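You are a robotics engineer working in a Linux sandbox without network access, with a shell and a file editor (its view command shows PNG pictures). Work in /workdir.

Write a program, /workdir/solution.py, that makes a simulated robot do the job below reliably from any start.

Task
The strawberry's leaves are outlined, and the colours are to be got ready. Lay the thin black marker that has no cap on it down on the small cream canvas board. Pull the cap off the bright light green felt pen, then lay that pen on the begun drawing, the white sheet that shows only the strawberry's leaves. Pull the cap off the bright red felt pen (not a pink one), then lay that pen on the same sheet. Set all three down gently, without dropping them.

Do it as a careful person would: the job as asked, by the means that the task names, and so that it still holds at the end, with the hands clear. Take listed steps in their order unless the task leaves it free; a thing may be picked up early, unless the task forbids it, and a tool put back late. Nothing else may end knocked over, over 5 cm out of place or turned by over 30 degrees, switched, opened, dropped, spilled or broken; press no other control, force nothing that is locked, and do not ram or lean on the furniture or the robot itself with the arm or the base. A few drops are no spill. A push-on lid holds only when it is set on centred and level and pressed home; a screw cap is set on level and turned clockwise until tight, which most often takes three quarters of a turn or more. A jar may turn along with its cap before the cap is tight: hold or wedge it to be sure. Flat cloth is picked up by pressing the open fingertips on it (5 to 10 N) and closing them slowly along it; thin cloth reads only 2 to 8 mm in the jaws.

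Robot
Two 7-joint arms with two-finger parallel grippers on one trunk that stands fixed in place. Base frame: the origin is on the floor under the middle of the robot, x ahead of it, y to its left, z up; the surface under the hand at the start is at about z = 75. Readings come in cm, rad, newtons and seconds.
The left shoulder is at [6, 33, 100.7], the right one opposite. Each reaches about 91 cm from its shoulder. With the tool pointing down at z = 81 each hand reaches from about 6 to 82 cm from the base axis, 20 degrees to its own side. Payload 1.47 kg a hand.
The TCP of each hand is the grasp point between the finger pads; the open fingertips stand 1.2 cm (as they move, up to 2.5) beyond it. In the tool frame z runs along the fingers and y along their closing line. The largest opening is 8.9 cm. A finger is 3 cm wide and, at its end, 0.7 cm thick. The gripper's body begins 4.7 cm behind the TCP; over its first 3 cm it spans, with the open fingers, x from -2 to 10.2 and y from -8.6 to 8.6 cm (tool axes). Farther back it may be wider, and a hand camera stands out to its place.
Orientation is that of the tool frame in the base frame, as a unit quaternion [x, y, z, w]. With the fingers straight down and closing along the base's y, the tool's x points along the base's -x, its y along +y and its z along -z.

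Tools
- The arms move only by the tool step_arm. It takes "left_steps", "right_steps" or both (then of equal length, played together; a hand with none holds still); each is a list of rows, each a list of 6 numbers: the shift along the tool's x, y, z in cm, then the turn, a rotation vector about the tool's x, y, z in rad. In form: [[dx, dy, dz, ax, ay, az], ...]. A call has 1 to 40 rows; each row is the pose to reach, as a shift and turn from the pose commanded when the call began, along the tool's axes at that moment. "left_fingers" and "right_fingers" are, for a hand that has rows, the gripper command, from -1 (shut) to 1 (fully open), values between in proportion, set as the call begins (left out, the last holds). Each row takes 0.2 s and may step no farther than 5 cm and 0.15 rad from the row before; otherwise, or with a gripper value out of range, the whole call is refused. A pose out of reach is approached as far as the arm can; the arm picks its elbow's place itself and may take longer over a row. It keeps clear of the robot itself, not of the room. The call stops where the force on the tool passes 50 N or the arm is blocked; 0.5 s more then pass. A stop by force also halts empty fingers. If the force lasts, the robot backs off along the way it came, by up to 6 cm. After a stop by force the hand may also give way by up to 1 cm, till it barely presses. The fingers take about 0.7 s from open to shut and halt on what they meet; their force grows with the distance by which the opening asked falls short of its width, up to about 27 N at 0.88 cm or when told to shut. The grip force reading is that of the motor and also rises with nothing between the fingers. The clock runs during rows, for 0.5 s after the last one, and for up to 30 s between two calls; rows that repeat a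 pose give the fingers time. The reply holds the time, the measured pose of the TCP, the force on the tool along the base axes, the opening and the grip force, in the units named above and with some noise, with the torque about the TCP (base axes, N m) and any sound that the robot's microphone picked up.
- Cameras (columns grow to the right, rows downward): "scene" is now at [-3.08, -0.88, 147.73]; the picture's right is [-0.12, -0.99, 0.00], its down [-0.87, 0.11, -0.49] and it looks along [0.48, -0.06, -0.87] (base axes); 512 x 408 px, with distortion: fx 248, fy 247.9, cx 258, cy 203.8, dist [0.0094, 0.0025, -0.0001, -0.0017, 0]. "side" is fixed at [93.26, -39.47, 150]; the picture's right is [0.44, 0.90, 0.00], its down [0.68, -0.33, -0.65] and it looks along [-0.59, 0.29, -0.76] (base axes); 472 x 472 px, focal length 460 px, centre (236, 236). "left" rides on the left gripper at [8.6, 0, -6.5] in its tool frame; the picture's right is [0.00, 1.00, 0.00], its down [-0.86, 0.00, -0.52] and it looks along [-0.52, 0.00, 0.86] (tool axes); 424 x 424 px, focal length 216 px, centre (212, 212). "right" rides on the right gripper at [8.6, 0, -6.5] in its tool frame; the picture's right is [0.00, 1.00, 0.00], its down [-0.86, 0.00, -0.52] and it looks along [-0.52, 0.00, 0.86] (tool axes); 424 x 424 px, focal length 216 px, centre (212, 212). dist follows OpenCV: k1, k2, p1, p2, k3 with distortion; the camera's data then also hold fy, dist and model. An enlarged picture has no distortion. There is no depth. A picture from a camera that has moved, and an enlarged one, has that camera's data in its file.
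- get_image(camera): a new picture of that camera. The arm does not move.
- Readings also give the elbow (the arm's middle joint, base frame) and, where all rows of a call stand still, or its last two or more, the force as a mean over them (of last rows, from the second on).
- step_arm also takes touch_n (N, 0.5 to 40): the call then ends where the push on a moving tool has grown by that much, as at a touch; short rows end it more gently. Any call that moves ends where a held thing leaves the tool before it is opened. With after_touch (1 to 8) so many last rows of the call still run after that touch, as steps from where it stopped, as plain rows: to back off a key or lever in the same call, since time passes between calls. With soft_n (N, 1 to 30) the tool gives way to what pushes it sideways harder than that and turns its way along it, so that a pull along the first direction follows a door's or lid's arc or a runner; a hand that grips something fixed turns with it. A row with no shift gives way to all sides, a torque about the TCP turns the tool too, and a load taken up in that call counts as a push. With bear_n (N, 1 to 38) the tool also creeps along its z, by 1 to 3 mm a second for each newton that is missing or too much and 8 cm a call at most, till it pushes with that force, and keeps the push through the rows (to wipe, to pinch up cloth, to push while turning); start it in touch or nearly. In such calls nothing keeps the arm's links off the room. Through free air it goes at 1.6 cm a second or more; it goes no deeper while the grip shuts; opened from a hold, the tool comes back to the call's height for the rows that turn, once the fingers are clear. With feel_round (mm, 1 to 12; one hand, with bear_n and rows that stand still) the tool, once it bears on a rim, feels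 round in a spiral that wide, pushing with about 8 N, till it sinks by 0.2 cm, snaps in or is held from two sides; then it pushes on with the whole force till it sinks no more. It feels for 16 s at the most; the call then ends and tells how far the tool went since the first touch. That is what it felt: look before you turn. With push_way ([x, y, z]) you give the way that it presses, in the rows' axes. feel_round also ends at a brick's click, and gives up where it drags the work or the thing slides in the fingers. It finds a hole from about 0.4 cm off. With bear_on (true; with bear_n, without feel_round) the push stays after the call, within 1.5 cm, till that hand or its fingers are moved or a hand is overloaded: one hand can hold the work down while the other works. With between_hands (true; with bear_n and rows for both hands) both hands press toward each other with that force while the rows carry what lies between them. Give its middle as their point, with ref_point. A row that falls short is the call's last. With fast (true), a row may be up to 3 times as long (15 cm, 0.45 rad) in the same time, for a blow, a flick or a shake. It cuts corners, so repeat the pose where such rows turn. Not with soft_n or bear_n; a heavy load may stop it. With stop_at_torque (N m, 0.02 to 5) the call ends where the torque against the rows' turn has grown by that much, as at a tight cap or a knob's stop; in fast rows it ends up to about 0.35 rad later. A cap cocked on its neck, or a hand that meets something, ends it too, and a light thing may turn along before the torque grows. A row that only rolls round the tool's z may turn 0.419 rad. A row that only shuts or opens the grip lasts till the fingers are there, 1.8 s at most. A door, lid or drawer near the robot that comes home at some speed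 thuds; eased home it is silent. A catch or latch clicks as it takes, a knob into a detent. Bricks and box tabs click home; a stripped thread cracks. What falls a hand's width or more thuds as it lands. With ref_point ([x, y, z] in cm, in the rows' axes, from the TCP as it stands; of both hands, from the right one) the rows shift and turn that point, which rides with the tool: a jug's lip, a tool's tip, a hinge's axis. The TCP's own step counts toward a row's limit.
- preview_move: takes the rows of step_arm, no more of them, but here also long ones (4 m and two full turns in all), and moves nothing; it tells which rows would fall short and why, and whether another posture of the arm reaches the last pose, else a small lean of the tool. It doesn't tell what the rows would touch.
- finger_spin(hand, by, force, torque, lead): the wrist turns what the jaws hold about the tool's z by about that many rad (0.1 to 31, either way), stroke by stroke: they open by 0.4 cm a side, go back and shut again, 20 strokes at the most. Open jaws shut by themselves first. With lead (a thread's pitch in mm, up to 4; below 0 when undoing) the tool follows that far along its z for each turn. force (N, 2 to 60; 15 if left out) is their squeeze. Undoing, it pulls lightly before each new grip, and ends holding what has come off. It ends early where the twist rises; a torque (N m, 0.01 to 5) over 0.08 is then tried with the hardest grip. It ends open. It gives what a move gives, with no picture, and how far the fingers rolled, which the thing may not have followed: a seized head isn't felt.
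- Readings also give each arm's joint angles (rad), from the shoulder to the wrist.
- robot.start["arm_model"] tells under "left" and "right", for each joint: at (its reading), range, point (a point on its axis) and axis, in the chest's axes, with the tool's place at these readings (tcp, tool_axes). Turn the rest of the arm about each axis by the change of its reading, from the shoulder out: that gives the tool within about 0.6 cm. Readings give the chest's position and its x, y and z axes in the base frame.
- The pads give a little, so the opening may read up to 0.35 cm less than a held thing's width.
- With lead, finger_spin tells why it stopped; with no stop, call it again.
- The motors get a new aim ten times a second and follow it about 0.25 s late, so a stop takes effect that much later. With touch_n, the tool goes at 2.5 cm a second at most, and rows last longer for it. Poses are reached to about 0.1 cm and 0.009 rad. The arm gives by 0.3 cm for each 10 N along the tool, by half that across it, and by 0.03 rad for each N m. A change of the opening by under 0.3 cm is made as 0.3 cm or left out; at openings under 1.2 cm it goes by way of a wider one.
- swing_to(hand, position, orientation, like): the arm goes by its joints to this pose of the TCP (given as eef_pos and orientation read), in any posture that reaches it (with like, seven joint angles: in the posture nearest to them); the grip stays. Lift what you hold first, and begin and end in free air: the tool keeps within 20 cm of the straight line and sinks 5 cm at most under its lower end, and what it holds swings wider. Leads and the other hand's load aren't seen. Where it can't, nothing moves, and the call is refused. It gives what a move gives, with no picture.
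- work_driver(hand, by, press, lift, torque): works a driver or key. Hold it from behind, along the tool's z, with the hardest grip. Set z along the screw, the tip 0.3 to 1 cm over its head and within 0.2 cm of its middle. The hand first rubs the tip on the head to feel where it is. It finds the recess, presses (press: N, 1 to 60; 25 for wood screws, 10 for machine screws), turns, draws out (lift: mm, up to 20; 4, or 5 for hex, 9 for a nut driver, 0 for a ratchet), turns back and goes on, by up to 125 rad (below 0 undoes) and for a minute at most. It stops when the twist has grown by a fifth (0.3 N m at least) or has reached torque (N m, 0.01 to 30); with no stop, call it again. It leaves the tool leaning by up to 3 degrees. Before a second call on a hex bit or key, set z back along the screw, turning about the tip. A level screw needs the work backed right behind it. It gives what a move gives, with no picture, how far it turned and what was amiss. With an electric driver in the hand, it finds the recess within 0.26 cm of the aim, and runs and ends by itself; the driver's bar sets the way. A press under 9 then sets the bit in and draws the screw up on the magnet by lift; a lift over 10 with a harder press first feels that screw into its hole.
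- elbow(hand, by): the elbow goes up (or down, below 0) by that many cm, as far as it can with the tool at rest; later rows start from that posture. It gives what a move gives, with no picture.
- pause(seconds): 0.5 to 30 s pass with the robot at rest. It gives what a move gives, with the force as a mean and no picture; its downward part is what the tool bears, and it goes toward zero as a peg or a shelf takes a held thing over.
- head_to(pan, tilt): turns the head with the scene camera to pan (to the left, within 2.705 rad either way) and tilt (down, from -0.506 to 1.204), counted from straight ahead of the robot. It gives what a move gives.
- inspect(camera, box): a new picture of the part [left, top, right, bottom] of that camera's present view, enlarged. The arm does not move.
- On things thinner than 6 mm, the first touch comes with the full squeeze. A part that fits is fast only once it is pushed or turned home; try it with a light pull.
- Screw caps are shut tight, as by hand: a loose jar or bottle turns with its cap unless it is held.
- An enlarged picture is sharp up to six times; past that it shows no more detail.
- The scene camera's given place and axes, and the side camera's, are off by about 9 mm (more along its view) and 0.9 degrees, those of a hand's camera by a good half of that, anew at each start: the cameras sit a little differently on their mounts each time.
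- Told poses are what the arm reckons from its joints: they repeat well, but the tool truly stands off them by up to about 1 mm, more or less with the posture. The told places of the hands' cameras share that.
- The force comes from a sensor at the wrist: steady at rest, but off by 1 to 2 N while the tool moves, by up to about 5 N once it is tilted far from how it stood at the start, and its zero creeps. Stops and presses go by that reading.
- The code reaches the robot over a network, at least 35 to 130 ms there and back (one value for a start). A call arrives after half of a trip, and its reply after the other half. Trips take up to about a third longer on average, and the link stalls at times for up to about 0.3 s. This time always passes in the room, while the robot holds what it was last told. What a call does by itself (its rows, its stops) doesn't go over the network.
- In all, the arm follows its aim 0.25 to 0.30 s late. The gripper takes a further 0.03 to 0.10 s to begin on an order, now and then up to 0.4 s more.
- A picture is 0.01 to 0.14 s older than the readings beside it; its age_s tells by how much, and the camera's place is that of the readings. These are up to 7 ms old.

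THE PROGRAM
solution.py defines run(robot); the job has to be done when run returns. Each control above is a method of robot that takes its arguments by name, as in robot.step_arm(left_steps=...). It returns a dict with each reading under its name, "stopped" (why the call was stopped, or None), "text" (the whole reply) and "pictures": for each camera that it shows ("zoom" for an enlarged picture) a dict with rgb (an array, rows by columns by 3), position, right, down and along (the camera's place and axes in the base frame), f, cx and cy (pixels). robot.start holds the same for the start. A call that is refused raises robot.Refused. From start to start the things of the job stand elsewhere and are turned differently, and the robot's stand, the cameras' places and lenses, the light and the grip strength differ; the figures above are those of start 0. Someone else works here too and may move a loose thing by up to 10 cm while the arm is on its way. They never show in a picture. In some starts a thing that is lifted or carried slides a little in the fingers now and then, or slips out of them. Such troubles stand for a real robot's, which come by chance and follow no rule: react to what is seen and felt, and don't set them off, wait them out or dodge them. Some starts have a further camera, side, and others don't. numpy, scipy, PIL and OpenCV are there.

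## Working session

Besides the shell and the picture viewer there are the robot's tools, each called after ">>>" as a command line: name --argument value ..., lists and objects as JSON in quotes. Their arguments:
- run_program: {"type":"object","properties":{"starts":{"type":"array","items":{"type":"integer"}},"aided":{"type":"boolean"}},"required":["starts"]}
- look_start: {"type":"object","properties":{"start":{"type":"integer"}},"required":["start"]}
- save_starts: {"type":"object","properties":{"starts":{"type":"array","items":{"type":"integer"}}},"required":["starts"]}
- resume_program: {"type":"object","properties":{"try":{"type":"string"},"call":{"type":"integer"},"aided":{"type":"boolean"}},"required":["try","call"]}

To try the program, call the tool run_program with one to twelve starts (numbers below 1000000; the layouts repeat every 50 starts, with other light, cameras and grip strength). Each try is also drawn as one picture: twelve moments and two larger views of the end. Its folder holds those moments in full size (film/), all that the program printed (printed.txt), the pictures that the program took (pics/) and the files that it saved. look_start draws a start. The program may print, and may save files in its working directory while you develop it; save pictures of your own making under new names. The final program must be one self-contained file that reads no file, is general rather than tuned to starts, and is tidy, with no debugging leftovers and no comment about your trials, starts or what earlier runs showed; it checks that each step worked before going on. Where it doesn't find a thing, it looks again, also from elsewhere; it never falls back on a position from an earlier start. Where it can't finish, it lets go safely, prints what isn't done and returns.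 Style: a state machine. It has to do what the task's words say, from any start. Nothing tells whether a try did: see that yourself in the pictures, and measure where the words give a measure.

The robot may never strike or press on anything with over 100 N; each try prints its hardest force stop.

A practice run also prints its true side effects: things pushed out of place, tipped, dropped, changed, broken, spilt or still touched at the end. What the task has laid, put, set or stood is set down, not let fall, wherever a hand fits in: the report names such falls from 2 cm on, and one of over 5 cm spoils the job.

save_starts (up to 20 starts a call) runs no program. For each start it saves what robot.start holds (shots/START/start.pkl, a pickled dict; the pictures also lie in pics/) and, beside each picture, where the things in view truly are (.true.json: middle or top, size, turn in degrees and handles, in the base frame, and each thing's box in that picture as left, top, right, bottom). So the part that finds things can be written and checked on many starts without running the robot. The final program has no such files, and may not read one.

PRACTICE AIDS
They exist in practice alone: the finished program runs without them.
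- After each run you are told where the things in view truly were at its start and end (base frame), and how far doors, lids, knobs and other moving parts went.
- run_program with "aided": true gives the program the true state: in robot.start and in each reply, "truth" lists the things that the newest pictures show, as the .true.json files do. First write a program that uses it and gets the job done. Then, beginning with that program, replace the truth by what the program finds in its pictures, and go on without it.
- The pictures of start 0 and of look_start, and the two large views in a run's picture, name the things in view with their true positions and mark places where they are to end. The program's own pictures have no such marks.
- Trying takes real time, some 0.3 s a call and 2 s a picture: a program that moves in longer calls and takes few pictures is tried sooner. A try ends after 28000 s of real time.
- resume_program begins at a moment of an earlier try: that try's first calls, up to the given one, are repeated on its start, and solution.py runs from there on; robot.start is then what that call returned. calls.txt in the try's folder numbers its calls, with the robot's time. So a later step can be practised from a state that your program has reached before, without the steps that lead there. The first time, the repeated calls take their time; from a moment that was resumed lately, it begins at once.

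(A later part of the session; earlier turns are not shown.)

```bash
cd /workdir/dev && cat p3.py
```

```text
# ---------------------------------------------------------------------------------------------------------- the job

LOOK_HEIGHT = 9.0
CARRY_HEIGHT = 3.0
# Paper creeps away from under whatever presses on it, so fingers and held things stop just short of the surface.
TIP_CLEARANCE = 0.22
RELEASE_CLEARANCE = 0.18
END_GRIP = 1.5
END_LEAN = radians(12)
PULL_LENGTH = 5.5
PULL_FORCE = 32.0
# Where a pen pointing away from the robot suits both arms, and the posture from which the left takes its near end.
PULL_ZONE = Box(np.array([39.0, -13.0]), 0.0, 17.0, 38.0)
PULL_SLANT = radians(30)
HOLDER_READY = Pose(np.array([32.0, 16.0]), 13.0, pi)
HOLDER_JOINTS = [0.6, -0.45, 0.0, 2.7, -0.2, 0.75, -2.4]
MAX_ROUNDS = 12
MIDDLE = Box(np.array([53.0, -5.0]), 0.0, 60.0, 58.0)


class State(Enum):
    SURVEY = auto()
    PLAN = auto()
    APPROACH = auto()
    UNCAP = auto()
    PICK_UP = auto()
    CARRY = auto()
    SET_DOWN = auto()
    RECOVER = auto()
    FINISHED = auto()


@dataclass
class Chore:
    """One of the three things, where it is to lie, and how far it has come."""
    thing: Kind
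    support: Kind
    capped: bool
    done: bool = False
    rounds: int = 0
    pulls: int = 0


@dataclass
class Plan:
    """What an arm is to do with the thing: pull its cap if there is no goal, else carry it to the goal, which is on
    the support or, without one, on the bare desk."""
    arm: Arm
    lean: float = 0.0
    goal: Box = None
    support: Kind = None
    grip_height: float = 0.0


class Job:
    """The state machine. Every step leads back to SURVEY, which looks at the desk and picks the first chore undone."""

    def __init__(self, robot):
        self.link = Link(robot)
        self.right, self.left = self.arms = Arm(self.link, "right"), Arm(self.link, "left")
        self.head = Head(self.link)
        self.chores = [Chore(MARKER, BOARD, capped=False), Chore(GREEN_PEN, SHEET, capped=True),
                       Chore(RED_PEN, SHEET, capped=True)]
        self.places = {}
        self.pictures = {}
        self.middle = None
        self.chore = None
        self.plan = None

    def run(self):
        steps = {State.SURVEY: self.survey, State.PLAN: self.make_plan, State.APPROACH: self.approach,
                 State.UNCAP: self.uncap, State.PICK_UP: self.pick_up, State.CARRY: self.carry,
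                 State.SET_DOWN: self.set_down, State.RECOVER: self.recover}
        state, setbacks = State.SURVEY, 0
        while state is not State.FINISHED:
            try:
                state = steps[state]()
            except Setback as setback:
                print(f"{state.name}: {setback}")
                setbacks += 1
                state = State.RECOVER if setbacks < len(self.chores) * MAX_ROUNDS else State.FINISHED
        self.recover()
        for chore in self.chores:
            if chore.capped:
                print(f"Not done: the cap is still on the {chore.thing.name}.")
            if not chore.done:
                print(f"Not done: the {chore.thing.name} is not seen to lie on the {chore.support.name}.")
        if all(chore.done for chore in self.chores):
            print("Done: the marker lies on the board and both uncapped pens lie on the drawing.")

    # States

    def survey(self):
        """Look at the desk with both hands out of the way, and pick the first chore that is not done."""
        for arm in sorted(self.arms, key=lambda arm: arm.pose.place[0]):
            arm.go_to_rest()
        self.middle = self.head.close_up(MIDDLE)
        for chore in self.chores:
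            found = self.locate(chore.support) and self.locate(chore.thing)
            chore.done = found and not chore.capped and self.lies_on_support(chore)
            if not chore.done and chore.rounds < MAX_ROUNDS:
                chore.rounds += 1 if found else MAX_ROUNDS // 3
                self.chore = chore
                return State.PLAN if found else State.SURVEY
        return State.FINISHED

    def make_plan(self):
        chore = self.chore
        pull = chore.capped and chore.pulls < 2 and self.can_pull(chore.thing)
        self.plan = Plan(self.right) if pull else self.plan_carry(chore)
        return State.APPROACH

    def approach(self):
        """Hover over the thing, and go on only if the hand camera finds it as the plan supposes."""
        chore, plan, kind = self.chore, self.plan, self.chore.thing
        planned = self.places[kind]
        rod = self.home_in(plan.arm, kind, plan.arm.over(planned, LOOK_HEIGHT, plan.lean))
        self.head.correct(rod.centre - planned.centre)
        capped = kind is not MARKER and is_capped(self.pictures[kind], kind, rod)
        moved = distance(rod.centre, planned.centre) > 1.8 or abs(wrap(rod.angle - planned.angle, pi)) > 0.2
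        if moved or capped != chore.capped:
            chore.capped = capped
            return State.SURVEY
        return State.UNCAP if plan.goal is None else State.PICK_UP

    def uncap(self):
        """The left hand holds the near end of the pen while the right hand draws the far end straight away."""
        kind = self.chore.thing
        rod = self.places[kind]
        far, near = end_poses(rod)
        self.chore.pulls += 1
        self.grasp(self.right, kind, far, self.pictures[kind])
        self.left.swing(HOLDER_READY, HOLDER_JOINTS)
        self.left.travel(near.at(LOOK_HEIGHT))
        picture = self.left.look()
        free_part = trace_rod(picture, kind, rod)
        along, across = rod.axes @ (free_part.ends()[0] - rod.ends()[0]) if free_part else (np.inf, np.inf)
        if abs(along) > 2.0 or abs(across) > 0.9:
            raise Setback(f"the free end of the {kind.name} is not where it should be")
        self.grasp(self.left, kind, near.moved(along / 2 * heading(rod.angle)), picture)
        stuck = self.right.feel(self.right.pose.moved(PULL_LENGTH * heading(rod.angle)), PULL_FORCE, step=0.25)
        if stuck or not all(arm.holds(kind) for arm in self.arms):
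            raise Setback(f"the cap of the {kind.name} did not come off")
        self.chore.capped = False
        self.release(self.left)
        self.release(self.right)
        return State.SURVEY

    def pick_up(self):
        plan, kind = self.plan, self.chore.thing
        rod = self.places[kind]
        self.grasp(plan.arm, kind, Pose(rod.centre, 0.0, rod.angle, plan.lean), self.pictures[kind])
        plan.grip_height = plan.arm.pose.height - self.floor_level(rod)
        self.travel_holding(plan.arm.pose.at(CARRY_HEIGHT), step=1.0)
        return State.CARRY

    def carry(self):
        """Bring the thing over its goal, following the goal if that has moved; failing that, over the bare desk."""
        plan, arm = self.plan, self.plan.arm
        for _ in range(5):
            if plan.goal is None or not arm.reaches(arm.over(plan.goal, CARRY_HEIGHT, plan.lean)):
                plan.goal, plan.support = self.free_spot(plan.lean), None
            self.travel_holding(arm.over(plan.goal, CARRY_HEIGHT, plan.lean))
            seen = self.goal_under_hand(arm.look())
            if seen is None:
                self.travel_holding(arm.polar(34.0, arm.side * 0.2, CARRY_HEIGHT, lean=plan.lean))
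                plan.goal = self.goal_from_head()
                continue
            near, plan.goal = distance(seen.centre, plan.goal.centre) < 2.5, seen
            if near:
                return State.SET_DOWN
        raise Setback(f"no place was found for the {self.chore.thing.name}")

    def set_down(self):
        plan, arm, kind = self.plan, self.plan.arm, self.chore.thing
        yaw = arm.pose.yaw + wrap(plan.goal.angle - arm.pose.yaw, pi)
        level = plan.grip_height + (plan.support.height if plan.support else 0.0)
        arm.lower(Pose(plan.goal.centre, level + RELEASE_CLEARANCE, yaw, plan.lean))
        self.check_hold(arm, kind)
        self.release(arm)
        self.places[kind] = replace(self.places[kind], centre=plan.goal.centre)
        self.chore.pulls = 0
        return State.SURVEY

    def recover(self):
        """Put down whatever a hand still holds, let go, and take both hands away."""
        for action in (self.let_go, Arm.go_to_rest):
            for arm in sorted(self.arms, key=lambda arm: arm.pose.place[0]):
                try:
                    action(arm)
                except Setback as setback:
                    print(f"RECOVER: {setback}")
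        return State.SURVEY

    # Finding

    def locate(self, kind):
        """Find the thing anew, in ever more pictures; tell whether it was found."""
        if self.pictures.get(kind) is self.middle:
            return True
        for picture, area in self.views(kind):
            if self.search(kind, picture, area):
                return True
        print(f"The {kind.name} is not to be seen.")
        return False

    def search(self, kind, picture, area):
        if kind is SHEET:
            box = self.find_drawing(picture, area)
        else:
            box = find_board(picture, area) if kind is BOARD else find_rod(picture, kind, area)
        if box is not None:
            self.places[kind], self.pictures[kind] = box, picture
        return box is not None

    def views(self, kind):
        """Pictures to search, each with its area: where the thing last was, all over the desk, then with each hand."""
        if kind in self.places:
            area = square(self.places[kind].centre, 26.0)
            yield self.middle, area
            yield self.head.close_up(area.grown(kind.length / 3, kind.length / 3)), area
        yield self.middle, MIDDLE
        for side in (1, -1):
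            area = Box(np.array([50.0, 34.0 * side]), 0.0, 62.0, 60.0)
            yield self.head.close_up(area), area
        for arm in self.arms:
            for radius, bearing in ((44, -0.75), (58, -0.3), (42, 0.0), (48, 0.5)):
                arm.travel(arm.polar(radius, arm.side * bearing, 20.0, lean=radians(-20)))
                picture, area = arm.look(), square(arm.pose.place, 44.0)
                arm.go_to_rest()
                yield picture, area

    def find_drawing(self, picture, area):
        """The sheet with only a small drawing on it; once it is known, the sheet that still lies about there."""
        sheets = [sheet for sheet, _ in find_flats(picture, SHEET, area)]
        for sheet in sheets:
            if SHEET in self.places and distance(sheet.centre, self.places[SHEET].centre) < 11.5:
                return sheet
        for sheet in sheets:
            if 2.0 < ink_extent(self.head.close_up(sheet.grown(2, 2)), sheet) < 11.0:
                return sheet
        return None

    def lies_on_support(self, chore):
        """Whether the thing lies wholly on its support; after many tries, a slight overhang will do."""
        margin = 0.2 if chore.rounds < MAX_ROUNDS * 2 // 3 else -1.5
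        return bool(self.places[chore.support].depth(self.places[chore.thing].ends()).min() > margin)

    def home_in(self, arm, kind, pose):
        """Hover at the pose, or higher if need be, and give the thing as the hand camera shows it."""
        for height in (pose.height, 2 * pose.height):
            arm.travel(pose.at(height))
            if self.search(kind, arm.look(), square(pose.place, 26.0)):
                rod = self.places[kind]
                self.places[kind] = replace(rod, angle=pose.yaw + wrap(rod.angle - pose.yaw, pi))
                return self.places[kind]
        raise Setback(f"the {kind.name} is no longer where it was seen")

    def floor_level(self, rod):
        """The height of what the thing lies on."""
        return max((kind.height for kind in (BOARD, SHEET)
                    if kind in self.places and self.places[kind].depth(rod.centre) > 0), default=0.0)

    def goal_under_hand(self, picture):
        """The goal as the carrying hand's camera shows it, or None if the place under the hand isn't the right one."""
        goal, support = self.plan.goal, self.plan.support
        if support is BOARD:
            return find_board(picture, square(goal.centre, 22.0), least_sides=3)
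        colour = is_pale if support else is_desk
        return goal if all(picture.is_clear(flank, colour) for flank in goal.flanks(0.9, 1.2)) else None

    def goal_from_head(self):
        """A new goal on the planned support, or None."""
        support = self.plan.support
        self.middle = self.head.close_up(MIDDLE)
        if support is None:
            return None
        area = square(self.places[support].centre, 26.0)
        if not self.search(support, self.head.close_up(area.grown(12, 12)), area):
            return None
        return next(self.goals(support, self.plan.arm, self.plan.lean), None)

    # Planning

    def can_pull(self, kind):
        """Whether both hands fit on the pen where it lies, and its far end has a clear way."""
        rod = replace(self.places[kind], angle=self.right.over(self.places[kind], 0.0).yaw)
        way = Box(rod.point(rod.length / 2 + 1.0 + PULL_LENGTH / 2), rod.angle, PULL_LENGTH - 0.5, 3.4)
        return (PULL_ZONE.depth(rod.centre) > 0 and abs(rod.angle) < PULL_SLANT
                and self.floor_level(rod) < BOARD.height and self.pictures[kind].is_clear(way, is_desk))

    def plan_carry(self, chore):
        """One arm takes a bare thing to its support if it can; else to a free spot from which the work can go on.

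        Leaning the wrist toward the shoulder gives more reach but a poorer grip."""
        rod = self.places[chore.thing]
        arms = sorted(self.arms, key=lambda arm: distance(arm.shoulder, rod.centre))
        takers = [(arm, lean) for lean in np.radians([0, -6, -12, -18, -24]) for arm in arms
                  if arm.reaches(arm.over(rod, LOOK_HEIGHT, lean))]
        if not takers:
            raise Setback(f"the {chore.thing.name} lies out of reach")
        for arm, lean in takers:
            if not chore.capped and lean >= min(takers[0][1], radians(-7)):
                for goal in self.goals(chore.support, arm, lean):
                    return Plan(arm, lean, goal, chore.support)
        arm, lean = takers[0]
        return Plan(arm, lean, self.free_spot(lean))

    def goals(self, support, arm, lean):
        """Where the arm can lay a thing on the support, best first: along its middle, clear of what lies there."""
        box = self.places[support]
        slots = [box]
        if support is SHEET:
            away = np.sign(box.axes[1] @ box.centre)
            slots = [Box(box.point(along, away * across), box.angle, 14.0, 1.3)
                     for along in (0, -3.5, 3.5) for across in (0, -5, 5, -2.5, 2.5, -7)]
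            slots = [slot for slot in slots if self.pictures[SHEET].is_clear(slot.grown(0.5, 2.5), is_pale)]
        return (slot for slot in slots if arm.reaches(arm.over(slot, CARRY_HEIGHT, lean)))

    def free_spot(self, lean):
        """A place on the bare desk within reach of both arms, with room for pulling a cap."""
        spots = [Box(place, angle, 15.0, 1.3) for place in PULL_ZONE.grown(-1.5, 12).grid(1.0).reshape(-1, 2)
                 for angle in np.radians([0, -22, 22])]
        for spot in sorted(spots, key=lambda spot: distance(spot.centre, PULL_ZONE.centre) + 10 * abs(spot.angle)):
            room = replace(spot, centre=spot.point(PULL_LENGTH / 2)).grown(PULL_LENGTH / 2 + 1.5, 3.2)
            if (all(arm.reaches(arm.over(spot, LOOK_HEIGHT, tilt)) for arm in self.arms for tilt in (0.0, lean))
                    and self.middle.is_clear(room, is_desk)):
                return spot
        raise Setback("there is no free spot on the desk")

    # Handling

    def grasp(self, arm, kind, pose, picture):
        """Straddle the thing as widely as its neighbours allow, and shut the fingers just above the surface."""
        floor = self.floor_level(self.places[kind])
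        gaps = (kind.width + 2.3, kind.width + 1.5, kind.width + 0.8)
        arm.fingers(next((gap for gap in gaps if all(
            picture.share(finger, is_ground) > 0.85
            for finger in Box(pose.place, pose.yaw, FINGER_WIDTH + 0.4, gap - 0.3).flanks(0, FINGER_THICKNESS + 0.3))),
            gaps[-1]))
        if arm.lower(pose.at(floor + TIP_CLEARANCE)):
            if arm.pose.height > floor + 0.55:
                raise Setback(f"the {arm.name} fingers came down on something beside the {kind.name}")
            arm.travel(arm.pose.at(arm.pose.height + TIP_CLEARANCE))
        arm.fingers(0)
        self.check_hold(arm, kind)

    def travel_holding(self, goal, step=2.5):
        try:
            self.plan.arm.travel(goal, step)
        finally:
            self.check_hold(self.plan.arm, self.chore.thing)

    def check_hold(self, arm, kind):
        if not arm.holds(kind):
            self.places[kind] = replace(self.places[kind], centre=arm.pose.place)
            raise Setback(f"the {kind.name} is not in the {arm.name} hand")

    def let_go(self, arm):
        if arm.shut:
            lowest = TIP_CLEARANCE + RELEASE_CLEARANCE
            if arm.gap > 0.4 and arm.pose.height > lowest + BOARD.height:
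                arm.lower(arm.pose.at(lowest))
                self.places[self.chore.thing] = replace(self.places[self.chore.thing], centre=arm.pose.place)
            self.release(arm)

    @staticmethod
    def release(arm):
        arm.fingers(arm.gap + 1.3)
        arm.rise(LOOK_HEIGHT)


def end_poses(rod):
    """Back-to-back grips on the two ends of a pen, the wrists leaning apart; first the end that the rod points to."""
    reach = rod.length / 2 - END_GRIP
    return (Pose(rod.point(reach), TIP_CLEARANCE, rod.angle, END_LEAN),
            Pose(rod.point(-reach), TIP_CLEARANCE, rod.angle + pi, END_LEAN))


def run(robot):
    Job(robot).run()
```

```bash
cd /workdir/dev && cat p1.py; cat dbg.py build.sh log.sh kin.py
```

```text
"""Lay the bare marker on the canvas board, then uncap the green and the red pen and lay them on the drawing.

The head camera finds things and the hand cameras fix their places just before each grip. A cap is pulled off with
the pen lying on the desk, one hand on each end. Lengths are in cm and angles in rad, in the robot's base frame.
"""
from dataclasses import dataclass, replace
from enum import Enum, auto
from math import atan2, ceil, cos, pi, radians, sin, sqrt
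from typing import Callable

import cv2
import numpy as np
from scipy import ndimage
from scipy.spatial.transform import Rotation

DESK_Z = 75.0
FULL_GAP = 8.9
FINGER_WIDTH = 3.0
FINGER_THICKNESS = 0.7
FINGER_LINK = 5.5


# ---------------------------------------------------------------------------------------------------------- geometry

def heading(angle):
    return np.array([cos(angle), sin(angle)])


def wrap(angle, period=2 * pi):
    return (angle + period / 2) % period - period / 2


def distance(a, b):
    return float(np.linalg.norm(np.subtract(a, b)))


def tip_reach(gap):
    """How far the fingertips stand beyond the TCP: they swing forward on their links as they close."""
    return sqrt(FINGER_LINK ** 2 - (gap / 2 - 0.9) ** 2) - 3.0


@dataclass(frozen=True)
class Box:
    """A rectangle on the desk, with its length along `angle`."""
    centre: np.ndarray
    angle: float
    length: float
    width: float

    @property
    def axes(self):
        return np.array([heading(self.angle), heading(self.angle + pi / 2)])

    def point(self, along, across=0.0):
        return self.centre + np.array([along, across]) @ self.axes

    def ends(self):
        return np.array([self.point(-self.length / 2), self.point(self.length / 2)])

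    def grown(self, along, across):
        return replace(self, length=self.length + 2 * along, width=self.width + 2 * across)

    def flanks(self, gap, thickness):
        """The two strips that run along the box at this distance from it."""
        return [Box(self.point(0, side * (self.width / 2 + gap + thickness / 2)), self.angle, self.length, thickness)
                for side in (-1, 1)]

    def rim(self, gap, thickness):
        crosswise = Box(self.centre, self.angle + pi / 2, self.width, self.length)
        return self.flanks(gap, thickness) + crosswise.flanks(gap, thickness)

    def depth(self, points):
        """How far each point lies inside the outline; below zero outside."""
        local = np.abs((np.asarray(points) - self.centre) @ self.axes.T)
        return np.minimum(self.length / 2 - local[..., 0], self.width / 2 - local[..., 1])

    def grid(self, cell):
        """Points that cover the box: columns run along it, rows across it."""
        counts = [2 * round(size / cell / 2) + 1 for size in (self.length, self.width)]
        along, across = np.meshgrid(*[(np.arange(n) - n // 2) * cell for n in counts])
        return self.centre + np.stack([along, across], -1) @ self.axes


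def square(centre, side):
    return Box(np.asarray(centre, float), 0.0, side, side)


# ----------------------------------------------------------------------------------------------------------- colours
# Each test takes red, green and blue as parts of the picture's usual brightness.

def is_greenish(r, g, b):
    return (g > 1.15 * r) & (g - b > 0.22) & (g > 0.3)


def is_bright_green(r, g, b):
    return (g > 1.45 * r) & (g > 2.0 * b) & (g > 0.35)


def is_reddish(r, g, b):
    return (r - g > 0.25) & (g < 0.6 * r) & (b - g < 0.3 * (r - g))


def is_bright_red(r, g, b):
    return (r > 2.7 * g) & (r > 3.6 * b) & (r > 0.35)


def is_darker_than_around(r, g, b):
    top, low = np.max([r, g, b], 0), np.min([r, g, b], 0)
    return (top < 0.44 * np.percentile(top, 75)) & (top - low < 0.25)


def is_black(r, g, b):
    top, low = np.max([r, g, b], 0), np.min([r, g, b], 0)
    return (top < 0.33) & (top - low < 0.15)


def is_pale(r, g, b):
    top, low = np.max([r, g, b], 0), np.min([r, g, b], 0)
    return (top > 0.33) & (low > 0.52 * top)


def is_desk(r, g, b):
    return (g > 0.6 * r) & (g < 1.1 * r) & (b < 0.52 * r) & (r > 0.25)


def is_ground(r, g, b):
    return is_desk(r, g, b) | is_pale(r, g, b)


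@dataclass(frozen=True)
class Kind:
    """What a thing looks like: its colour, its outline and the height at which that outline is seen.

    A pen or marker also has the purer colour of its parts without gloss or print, the range of its seen length, and
    the part of each flank that must be free to tell it from a stripe in a row of other pens."""
    name: str
    colour: Callable
    length: float
    width: float
    height: float
    pure_colour: Callable = None
    lengths: tuple = ()
    free_flank: float = 0.0


MARKER = Kind("black marker", is_darker_than_around, 11.6, 1.0, 0.5, is_black, (10.3, 13.3), 0.5)
GREEN_PEN = Kind("green pen", is_greenish, 13.8, 1.3, 0.65, is_bright_green, (11.8, 16.2))
RED_PEN = replace(GREEN_PEN, name="red pen", colour=is_reddish, pure_colour=is_bright_red)
BOARD = Kind("canvas board", is_pale, 15.0, 10.0, 0.4)
SHEET = Kind("begun drawing", is_pale, 29.7, 21.0, 0.05)


# ---------------------------------------------------------------------------------------------------------- pictures

class Picture:
    """One camera picture that can be sampled at places on the desk."""

    def __init__(self, data):
        self.data = data
        self.position = np.array(data["position"], float)
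        self.axes = np.array([data["right"], data["down"], data["along"]], float)
        rgb = cv2.GaussianBlur(data["rgb"].astype(np.float32), (0, 0), 0.6)
        self.rgb = rgb / np.percentile(rgb.max(2), 65)
        self.usable = np.ones(rgb.shape[:2], np.uint8)

    def project(self, points):
        """Pixels (column, row) of points in space; far outside the picture for points behind the camera."""
        local = (np.asarray(points, float) - self.position) @ self.axes.T
        ahead = local[..., 2] > 0.1
        x, y = (local[..., i] / np.where(ahead, local[..., 2], 1.0) for i in (0, 1))
        k1, k2, p1, p2, k3 = self.data.get("dist", np.zeros(5))
        r2 = x * x + y * y
        radial = 1 + r2 * (k1 + r2 * (k2 + r2 * k3))
        x, y = (x * radial + 2 * p1 * x * y + p2 * (r2 + 2 * x * x),
                y * radial + 2 * p2 * x * y + p1 * (r2 + 2 * y * y))
        pixels = np.stack([self.data["cx"] + self.data["f"] * x,
                           self.data["cy"] + self.data.get("fy", self.data["f"]) * y], -1)
        return np.where(ahead[..., None], pixels.clip(-1e4, 1e4), -1e4)

    def sample(self, points, height):
        """Colours at a grid of desk points, and which of the points are in view."""
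        lifted = np.concatenate([points, np.full(points.shape[:-1] + (1,), DESK_Z + height)], -1)
        pixels = (self.project(lifted) - 0.5).astype(np.float32)
        rgb = cv2.remap(self.rgb, pixels, None, cv2.INTER_LINEAR, borderMode=cv2.BORDER_REPLICATE)
        return np.moveaxis(rgb, -1, 0), cv2.remap(self.usable, pixels, None, cv2.INTER_NEAREST) > 0

    def match(self, points, height, colour):
        rgb, seen = self.sample(points, height)
        return colour(*rgb) & seen, seen

    def share(self, box, colour, height=0.0):
        """The part of the box's visible area that has the colour."""
        hit, seen = self.match(box.grid(0.15), height, colour)
        return hit.sum() / max(seen.sum(), 1)

    def is_clear(self, box, colour):
        """Whether nothing thicker than a drawn line shows in the box that is not of the colour."""
        hit, seen = self.match(box.grid(0.15), 0.0, colour)
        return not ndimage.binary_opening(seen & ~hit, np.ones((4, 4))).any()

    def mask_gripper(self, tcp, tool, gap):
        """Leave out the part of a hand camera's picture that the fingers, their links and the palm fill."""
        tip, inner = tip_reach(gap), gap / 2 - 0.15
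        finger = [(inner, tip + 0.25), (inner + 1.15, tip + 0.25), (inner + 1.7, tip - 3.6), (inner, tip - 6.5)]
        link = [(inner + 0.3, tip - 3.2), (inner + 2.2, tip - 3.2), (inner + 5.5, -4.5), (inner - 1.0, -4.5)]
        palm = [(-8.6, -3.6), (8.6, -3.6), (8.6, -5.0), (-8.6, -5.0)]
        for outline in (finger, link, palm):
            for side in (-1, 1):
                corners = np.array([(x, side * y, z) for y, z in outline for x in (-1.7, 1.7)])
                pixels = self.project(tcp + corners @ tool.T).astype(np.int32)
                cv2.fillConvexPoly(self.usable, cv2.convexHull(pixels), 0)


class HandEye:
    """Corrects a hand camera's stated place by where its pictures show the wide open fingertips."""

    def __init__(self):
        self.brightest = None
        self.offset = np.zeros(3)

    def picture(self, data, tcp, tool, gap):
        picture = Picture(data)
        if gap > FULL_GAP - 0.15:
            self._learn(picture, tcp, tool, gap)
        picture.position += tool @ self.offset
        picture.mask_gripper(tcp, tool, gap)
        return picture

    def _learn(self, picture, tcp, tool, gap):
        light = picture.rgb.max(2)
        self.brightest = light if self.brightest is None else np.maximum(self.brightest, light)
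        span = gap + FINGER_THICKNESS
        tips = tcp + np.array([(FINGER_WIDTH / 2, side * span / 2, tip_reach(gap)) for side in (-1, 1)]) @ tool.T
        found = [self._fingertip(pixel) for pixel in picture.project(tips)]
        if any(pixel is None for pixel in found) or abs(found[0][1] - found[1][1]) > 7:
            return
        rays = (np.array(found) - [picture.data["cx"], picture.data["cy"]]) / picture.data["f"]
        middle = np.append(rays.mean(0), 1.0) * span / distance(*rays)
        offset = tool.T @ (tips.mean(0) - middle @ picture.axes - picture.position)
        if np.linalg.norm(offset) < 1.6:
            self.offset = offset

    def _fingertip(self, expected, radius=32):
        """The middle of the dark finger's top edge near the expected pixel."""
        left, top = (int(v) - radius for v in expected)
        dark = self.brightest[top:top + 2 * radius, left:left + 2 * radius] < 0.6
        labels, _ = ndimage.label(ndimage.binary_opening(dark, np.ones((3, 8))))
        at_bottom = labels[-1][labels[-1] > 0]
        if not at_bottom.size:
            return None
        finger = labels == np.bincount(at_bottom).argmax()
        row = int(finger.any(1).argmax())
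        if not 0 < row < 2 * radius - 6 or finger[row + 2].sum() > 24:
            return None
        return np.array([left + np.nonzero(finger[row + 1:row + 4])[1].mean() + 0.5, top + row])


# ---------------------------------------------------------------------------------------------------- finding things

def best_fits(picture, kind, area, cell, angles, count=1):
    """The places in the area where the kind's outline is best filled with its colour and least surrounded by it."""
    reach = np.hypot(area.length, area.width) + np.hypot(kind.length, kind.width) + 4
    points = square(area.centre, reach).grid(cell)
    hit, seen = picture.match(points, kind.height, kind.colour)
    layers = np.dstack([hit, seen, area.depth(points) >= 0]).astype(np.float32)
    middle = len(points) // 2
    inner = tuple(2 * round(size / cell / 2 - 0.5) + 1 for size in (kind.length, kind.width))
    outer = tuple(n + 2 * round(1.2 / cell) for n in inner)
    off_centre = np.hypot(*(np.indices(hit.shape) - middle)) * cell
    fits = []
    for angle in angles:
        turn = cv2.getRotationMatrix2D((middle, middle), np.degrees(angle), 1.0)
        hits, seens, allowed = cv2.split(cv2.warpAffine(layers, turn, hit.shape))
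        inside, around, visible = (cv2.boxFilter(layer, -1, size, normalize=False)
                                   for layer, size in ((hits, inner), (hits, outer), (seens, inner)))
        score = (2 * inside - visible - (around - inside)) / np.prod(inner) - 2e-4 * off_centre
        score[allowed < 0.5] = -1.0
        for _ in range(count):
            row, column = np.unravel_index(score.argmax(), score.shape)
            centre = Box(area.centre, angle, 0, 0).point((column - middle) * cell, (row - middle) * cell)
            fits.append((float(score[row, column]), Box(centre, angle, kind.length, kind.width)))
            cv2.ellipse(score, (int(column), int(row)), inner, 0, 0, 360, -1.0, -1)
    chosen = []
    for score, box in sorted(fits, key=lambda fit: -fit[0]):
        if score > -0.3 and all(other.grown(0, 0.7).depth(box.centre) < 0 for other in chosen):
            chosen.append(box)
    return chosen[:count]


def seen_sides(picture, kind, box):
    """For each side in view, whether the box borders there on another tint; none if it lacks the kind's colour."""
    rgb, seen = picture.sample(box.grown(-0.6, -0.6).grid(0.25), kind.height)
    filled = kind.colour(*rgb) & seen
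    if seen.mean() < 0.3 or filled.sum() < 0.78 * seen.sum():
        return []
    tint = np.median(rgb[2][filled] / rgb[0][filled])
    sides = []
    for strip in box.rim(0.6, 1.0):
        rgb, seen = picture.sample(strip.grid(0.25), kind.height)
        same = kind.colour(*rgb) & (np.abs(rgb[2] - tint * rgb[0]) < 0.08 * rgb[2]) & seen
        if seen.mean() > 0.3:
            sides.append(bool(same.sum() < 0.35 * seen.sum()))
    return sides


def find_flats(picture, kind, area):
    """Boards or sheets of the kind's size that show three edges or more, best first, each with its seen sides."""
    found = []
    for rough in best_fits(picture, kind, area, 0.5, np.radians(np.arange(0, 180, 4)), count=4):
        angles = rough.angle + np.radians(np.arange(-4, 4.1, 1))
        found += [(box, seen_sides(picture, kind, box))
                  for box in best_fits(picture, kind, square(rough.centre, 2.0), 0.15, angles)]
    return [(box, sides) for box, sides in found if sum(sides) >= 3]


def find_board(picture, area, least_sides=4):
    return next((box for box, sides in find_flats(picture, BOARD, area) if all(sides) and len(sides) >= least_sides),
                None)


def column_spans(hit):
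    """For each column, the middle row of what is hit in it and how many rows that spans."""
    low, high = hit.argmax(0), len(hit) - 1 - hit[::-1].argmax(0)
    return (low + high) / 2, np.where(hit.any(0), high - low + 1, 0)


def trace_rod(picture, kind, rough, cell=0.05):
    """The axis, ends and thickness of a pen that lies about where `rough` is, or None unless all of it shows."""
    box = rough
    for slack in (0.7, 0.4):
        strip = replace(box, length=kind.length + 9, width=kind.width + 2 * slack)
        hit, seen = picture.match(strip.grid(cell), kind.height, kind.colour)
        rows, columns = hit.shape
        runs, count = ndimage.label(ndimage.binary_closing(hit.sum(0) * cell >= 0.2, np.ones(round(0.6 / cell))))
        if not count:
            return None
        run = np.nonzero(runs == np.bincount(runs)[1:].argmax() + 1)[0]
        middles, spans = column_spans(hit)
        widths = spans * cell
        full = run[np.abs(widths[run] - np.percentile(widths[run], 65)) < 0.2]
        if len(full) * cell < 4:
            return None
        slope, offset = np.polyfit(full - columns // 2, middles[full] - rows // 2, 1)
        middle = (run[0] + run[-1]) / 2 - columns // 2
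        box = Box(strip.point(middle * cell, (offset + slope * middle) * cell), strip.angle + np.arctan(slope),
                  len(run) * cell, float(np.median(widths[full])))
    if not seen[rows // 2, max(run[0] - 6, 0):run[-1] + 7].all():
        return None
    # Seen at a slant, the top of a blunt end reaches past the true end.
    sight = (box.ends() - picture.position[:2]) @ heading(box.angle) * [-1, 1]
    excess = kind.height * sight.clip(0) / (picture.position[2] - DESK_Z - kind.height)
    return replace(box, centre=box.point((excess[0] - excess[1]) / 2), length=box.length - excess.sum())


def find_rod(picture, kind, area):
    """The marker or pen of this kind in the area, or None; of several, the purest in colour that lies most apart."""
    best, best_score = None, 0.0
    for rough in best_fits(picture, kind, area, 0.25, np.radians(np.arange(0, 180, 5)), count=4):
        rod = trace_rod(picture, kind, rough)
        if rod is None or not (kind.lengths[0] < rod.length < kind.lengths[1] and 0.65 < rod.width / kind.width < 2.0):
            continue
        purity = picture.share(rod, kind.pure_colour, kind.height)
        apart = min(picture.share(flank, is_ground, kind.height) for flank in rod.flanks(0.4, 0.6))
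        if purity > 0.25 and apart >= kind.free_flank and purity + apart > best_score:
            best, best_score = rod, purity + apart
    return best


def is_capped(picture, kind, rod, cell=0.05):
    """A capped pen is blunt at both ends; a bare one runs out in a thin nose."""
    ends = [Box(end, rod.angle, 1.8, 2.0) for end in rod.grown(-1.1, 0).ends()]
    widths = [column_spans(picture.match(end.grid(cell), kind.height, kind.colour)[0])[1].mean() for end in ends]
    return bool(min(widths) > 0.76 * max(widths))


def ink_extent(picture, sheet, cell=0.08):
    """The size of the line drawing on a sheet, leaving out things that lie on it; zero for a blank sheet."""
    rgb, seen = picture.sample(sheet.grown(-1.2, -1.2).grid(cell), 0.0)
    grey = rgb.mean(0)
    paper = ndimage.grey_closing(grey, size=round(2.2 / cell))
    solid = ndimage.binary_opening(is_darker_than_around(*rgb) | ~is_pale(*rgb) | ~seen, np.ones((5, 5)))
    ink = (grey < 0.8 * paper) & ~ndimage.binary_dilation(solid, iterations=round(1.4 / cell))
    if ink.sum() * cell ** 2 < 0.5:
        return 0.0
    return float(np.ptp(np.percentile(np.argwhere(ink), [3, 97], axis=0), axis=0).max() * cell)


# ---- development harness
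import pickle, time
_pics = []
_call = Link.call
def _logged(self, control, **a):
    r = _call(self, control, **a)
    if control in ("step_arm", "swing_to"):
        for h in ("left", "right"):
            if h + "_steps" in a or a.get("hand") == h:
                extra = [l for l in r["text"].split("\n") if not l.startswith(("time_s", "left_", "right_", "chest", "head pan")) and "joints allow" not in l and "stops so far" not in l]
                p = Pose.of(np.array(r[h+"_eef_pos"]), Rotation.from_quat(r[h+"_orientation"]).as_matrix())
                print(f"  {r['time_s']:6.1f} {control[:5]} {h[0]} n{len(a.get(h+'_steps',[]))} ({p.place[0]:.2f},{p.place[1]:.2f}) h{p.height:.2f} y{np.degrees(p.yaw):.0f} l{np.degrees(p.lean):.0f} gap {r[h+'_finger_gap']} F{r[h+'_wrist_force']} q{np.round(r[h+'_joint angles'],1).tolist()}", [e[:170] for e in extra] or "")
    elif control == "preview_move":
        print("  preview", r["text"][:200])
    return r
Link.call = _logged
def _fmt(b):
    return None if b is None else f"({b.centre[0]:.2f},{b.centre[1]:.2f}) a{np.degrees(wrap(b.angle,pi)):.1f} L{b.length:.2f} w{b.width:.2f}"
_init = Picture.__init__
def _pinit(self, data):
    _init(self, data); self.n = len(_pics); _pics.append(self)
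Picture.__init__ = _pinit
_fr, _ff, _ic, _ie = find_rod, find_flats, is_capped, ink_extent
def find_rod(p, k, a):
    r = _fr(p, k, a); print(f"  pic{p.n} rod", k.name, _fmt(r)); return r
def find_flats(p, k, a, *x, **y):
    r = _ff(p, k, a, *x, **y); print(f"  pic{p.n} flats", k.name, [(_fmt(b)[:21], s) for b, s in r]); return r
def is_capped(p, k, r):
    v = _ic(p, k, r); print("  capped", v); return v
def ink_extent(p, s):
    v = _ie(p, s); print(f"  pic{p.n} ink", round(v, 1)); return v
def _wrap_state(name):
    f = getattr(Job, name)
    def g(self):
        print("==", name, self.chore.thing.name if self.chore else "")
        return f(self)
    setattr(Job, name, g)
for _n in ("survey", "make_plan", "approach", "uncap", "pick_up", "carry", "set_down", "recover"):
    _wrap_state(_n)
def run(robot):
    globals()["MAX_ROUNDS"] = 8
    job = Job(robot)
    try:
        job.run()
    finally:
        print("head", np.round(job.head.offset, 2), "eye", [np.round(a.eye.offset, 2).tolist() for a in job.arms])
        pickle.dump([dict(data=p.data, position=p.position, usable=p.usable) for p in _pics], open("views.pkl", "wb"))
#!/bin/bash
cd /workdir/dev; cat p1.py p2.py p3.py > src.py
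if [ "$1" = clean ]; then cp src.py ../solution.py; else cat src.py dbg.py $1 > ../solution.py; fi
python3 -m pyflakes src.py 2>/dev/null; python3 -c "import ast;ast.parse(open('/workdir/solution.py').read())"
#!/bin/bash
sed -e "s/, 'stops so far[^']*'//; s/\['stops so far[^']*'\]//" /workdir/runs/$1*/printed.txt | grep -v "pic.*flats" | cut -c1-${2:-230}
import numpy as np, pickle
from scipy.spatial.transform import Rotation as Rot
from scipy.optimize import least_squares
M=pickle.load(open('/workdir/shots/0/start.pkl','rb'))['arm_model']
CH=np.array([0,0,100.7])
def frame(yaw, lean=0.0):
    x=np.array([np.cos(yaw),np.sin(yaw),0]); z=np.array([0,0,-1.0]); y=np.cross(z,x)
    return np.column_stack([x*np.cos(lean)+z*np.sin(lean), y, z*np.cos(lean)-x*np.sin(lean)])
def fk(h,q):
    m=M[h]; R=np.eye(3); t=np.zeros(3); pts=[]
    for i in range(7):
        p=np.array(m['point'][i]); a=np.array(m['axis'][i]); pts.append(R@p+t+CH)
        Ri=Rot.from_rotvec(a/np.linalg.norm(a)*(q[i]-m['at'][i])).as_matrix()
        t=t+R@(p-Ri@p); R=R@Ri
    return R@np.array(m['tcp'])+t+CH, R@np.array(m['tool_axes']).T, np.array(pts)
def ik(h,P,R,q0,j3):
    def f(q):
        p,r,_=fk(h,q); return np.r_[p-P,30*Rot.from_matrix(r@R.T).as_rotvec(),30*(q[2]-j3)]
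    return least_squares(f,q0).x
if __name__=='__main__':
    np.set_printoptions(precision=2,suppress=True,linewidth=150)
    for j3,q0 in ((1.4,[-1,.5,1.4,2,-.6,1.3,0]),(1.7,[-1.4,.5,1.7,2,-.6,1.3,0]),(1.2,[-1,.5,1.2,2,-.6,1.3,0]),(1.55,[-1.4,.8,1.55,2,-.6,1.3,0])):
      for P in ([44,-30,90],[41,-22,78],[65,-17,78]):
        q=ik('right',np.array(P),frame(0,.2),q0,j3); print(P,q,fk('right',q)[2][3:].ravel())
    for j3,q0 in ((0,[.5,0,0,2,0,1.3,-2]),(0.5,[.5,0,0.5,2,0,1.3,-2])):
      for P in ([34,10,90],[30,-22,78]):
        q=ik('left',np.array(P),frame(np.pi,.2),q0,j3); print(P,q,fk('left',q)[2][3:].ravel())
```

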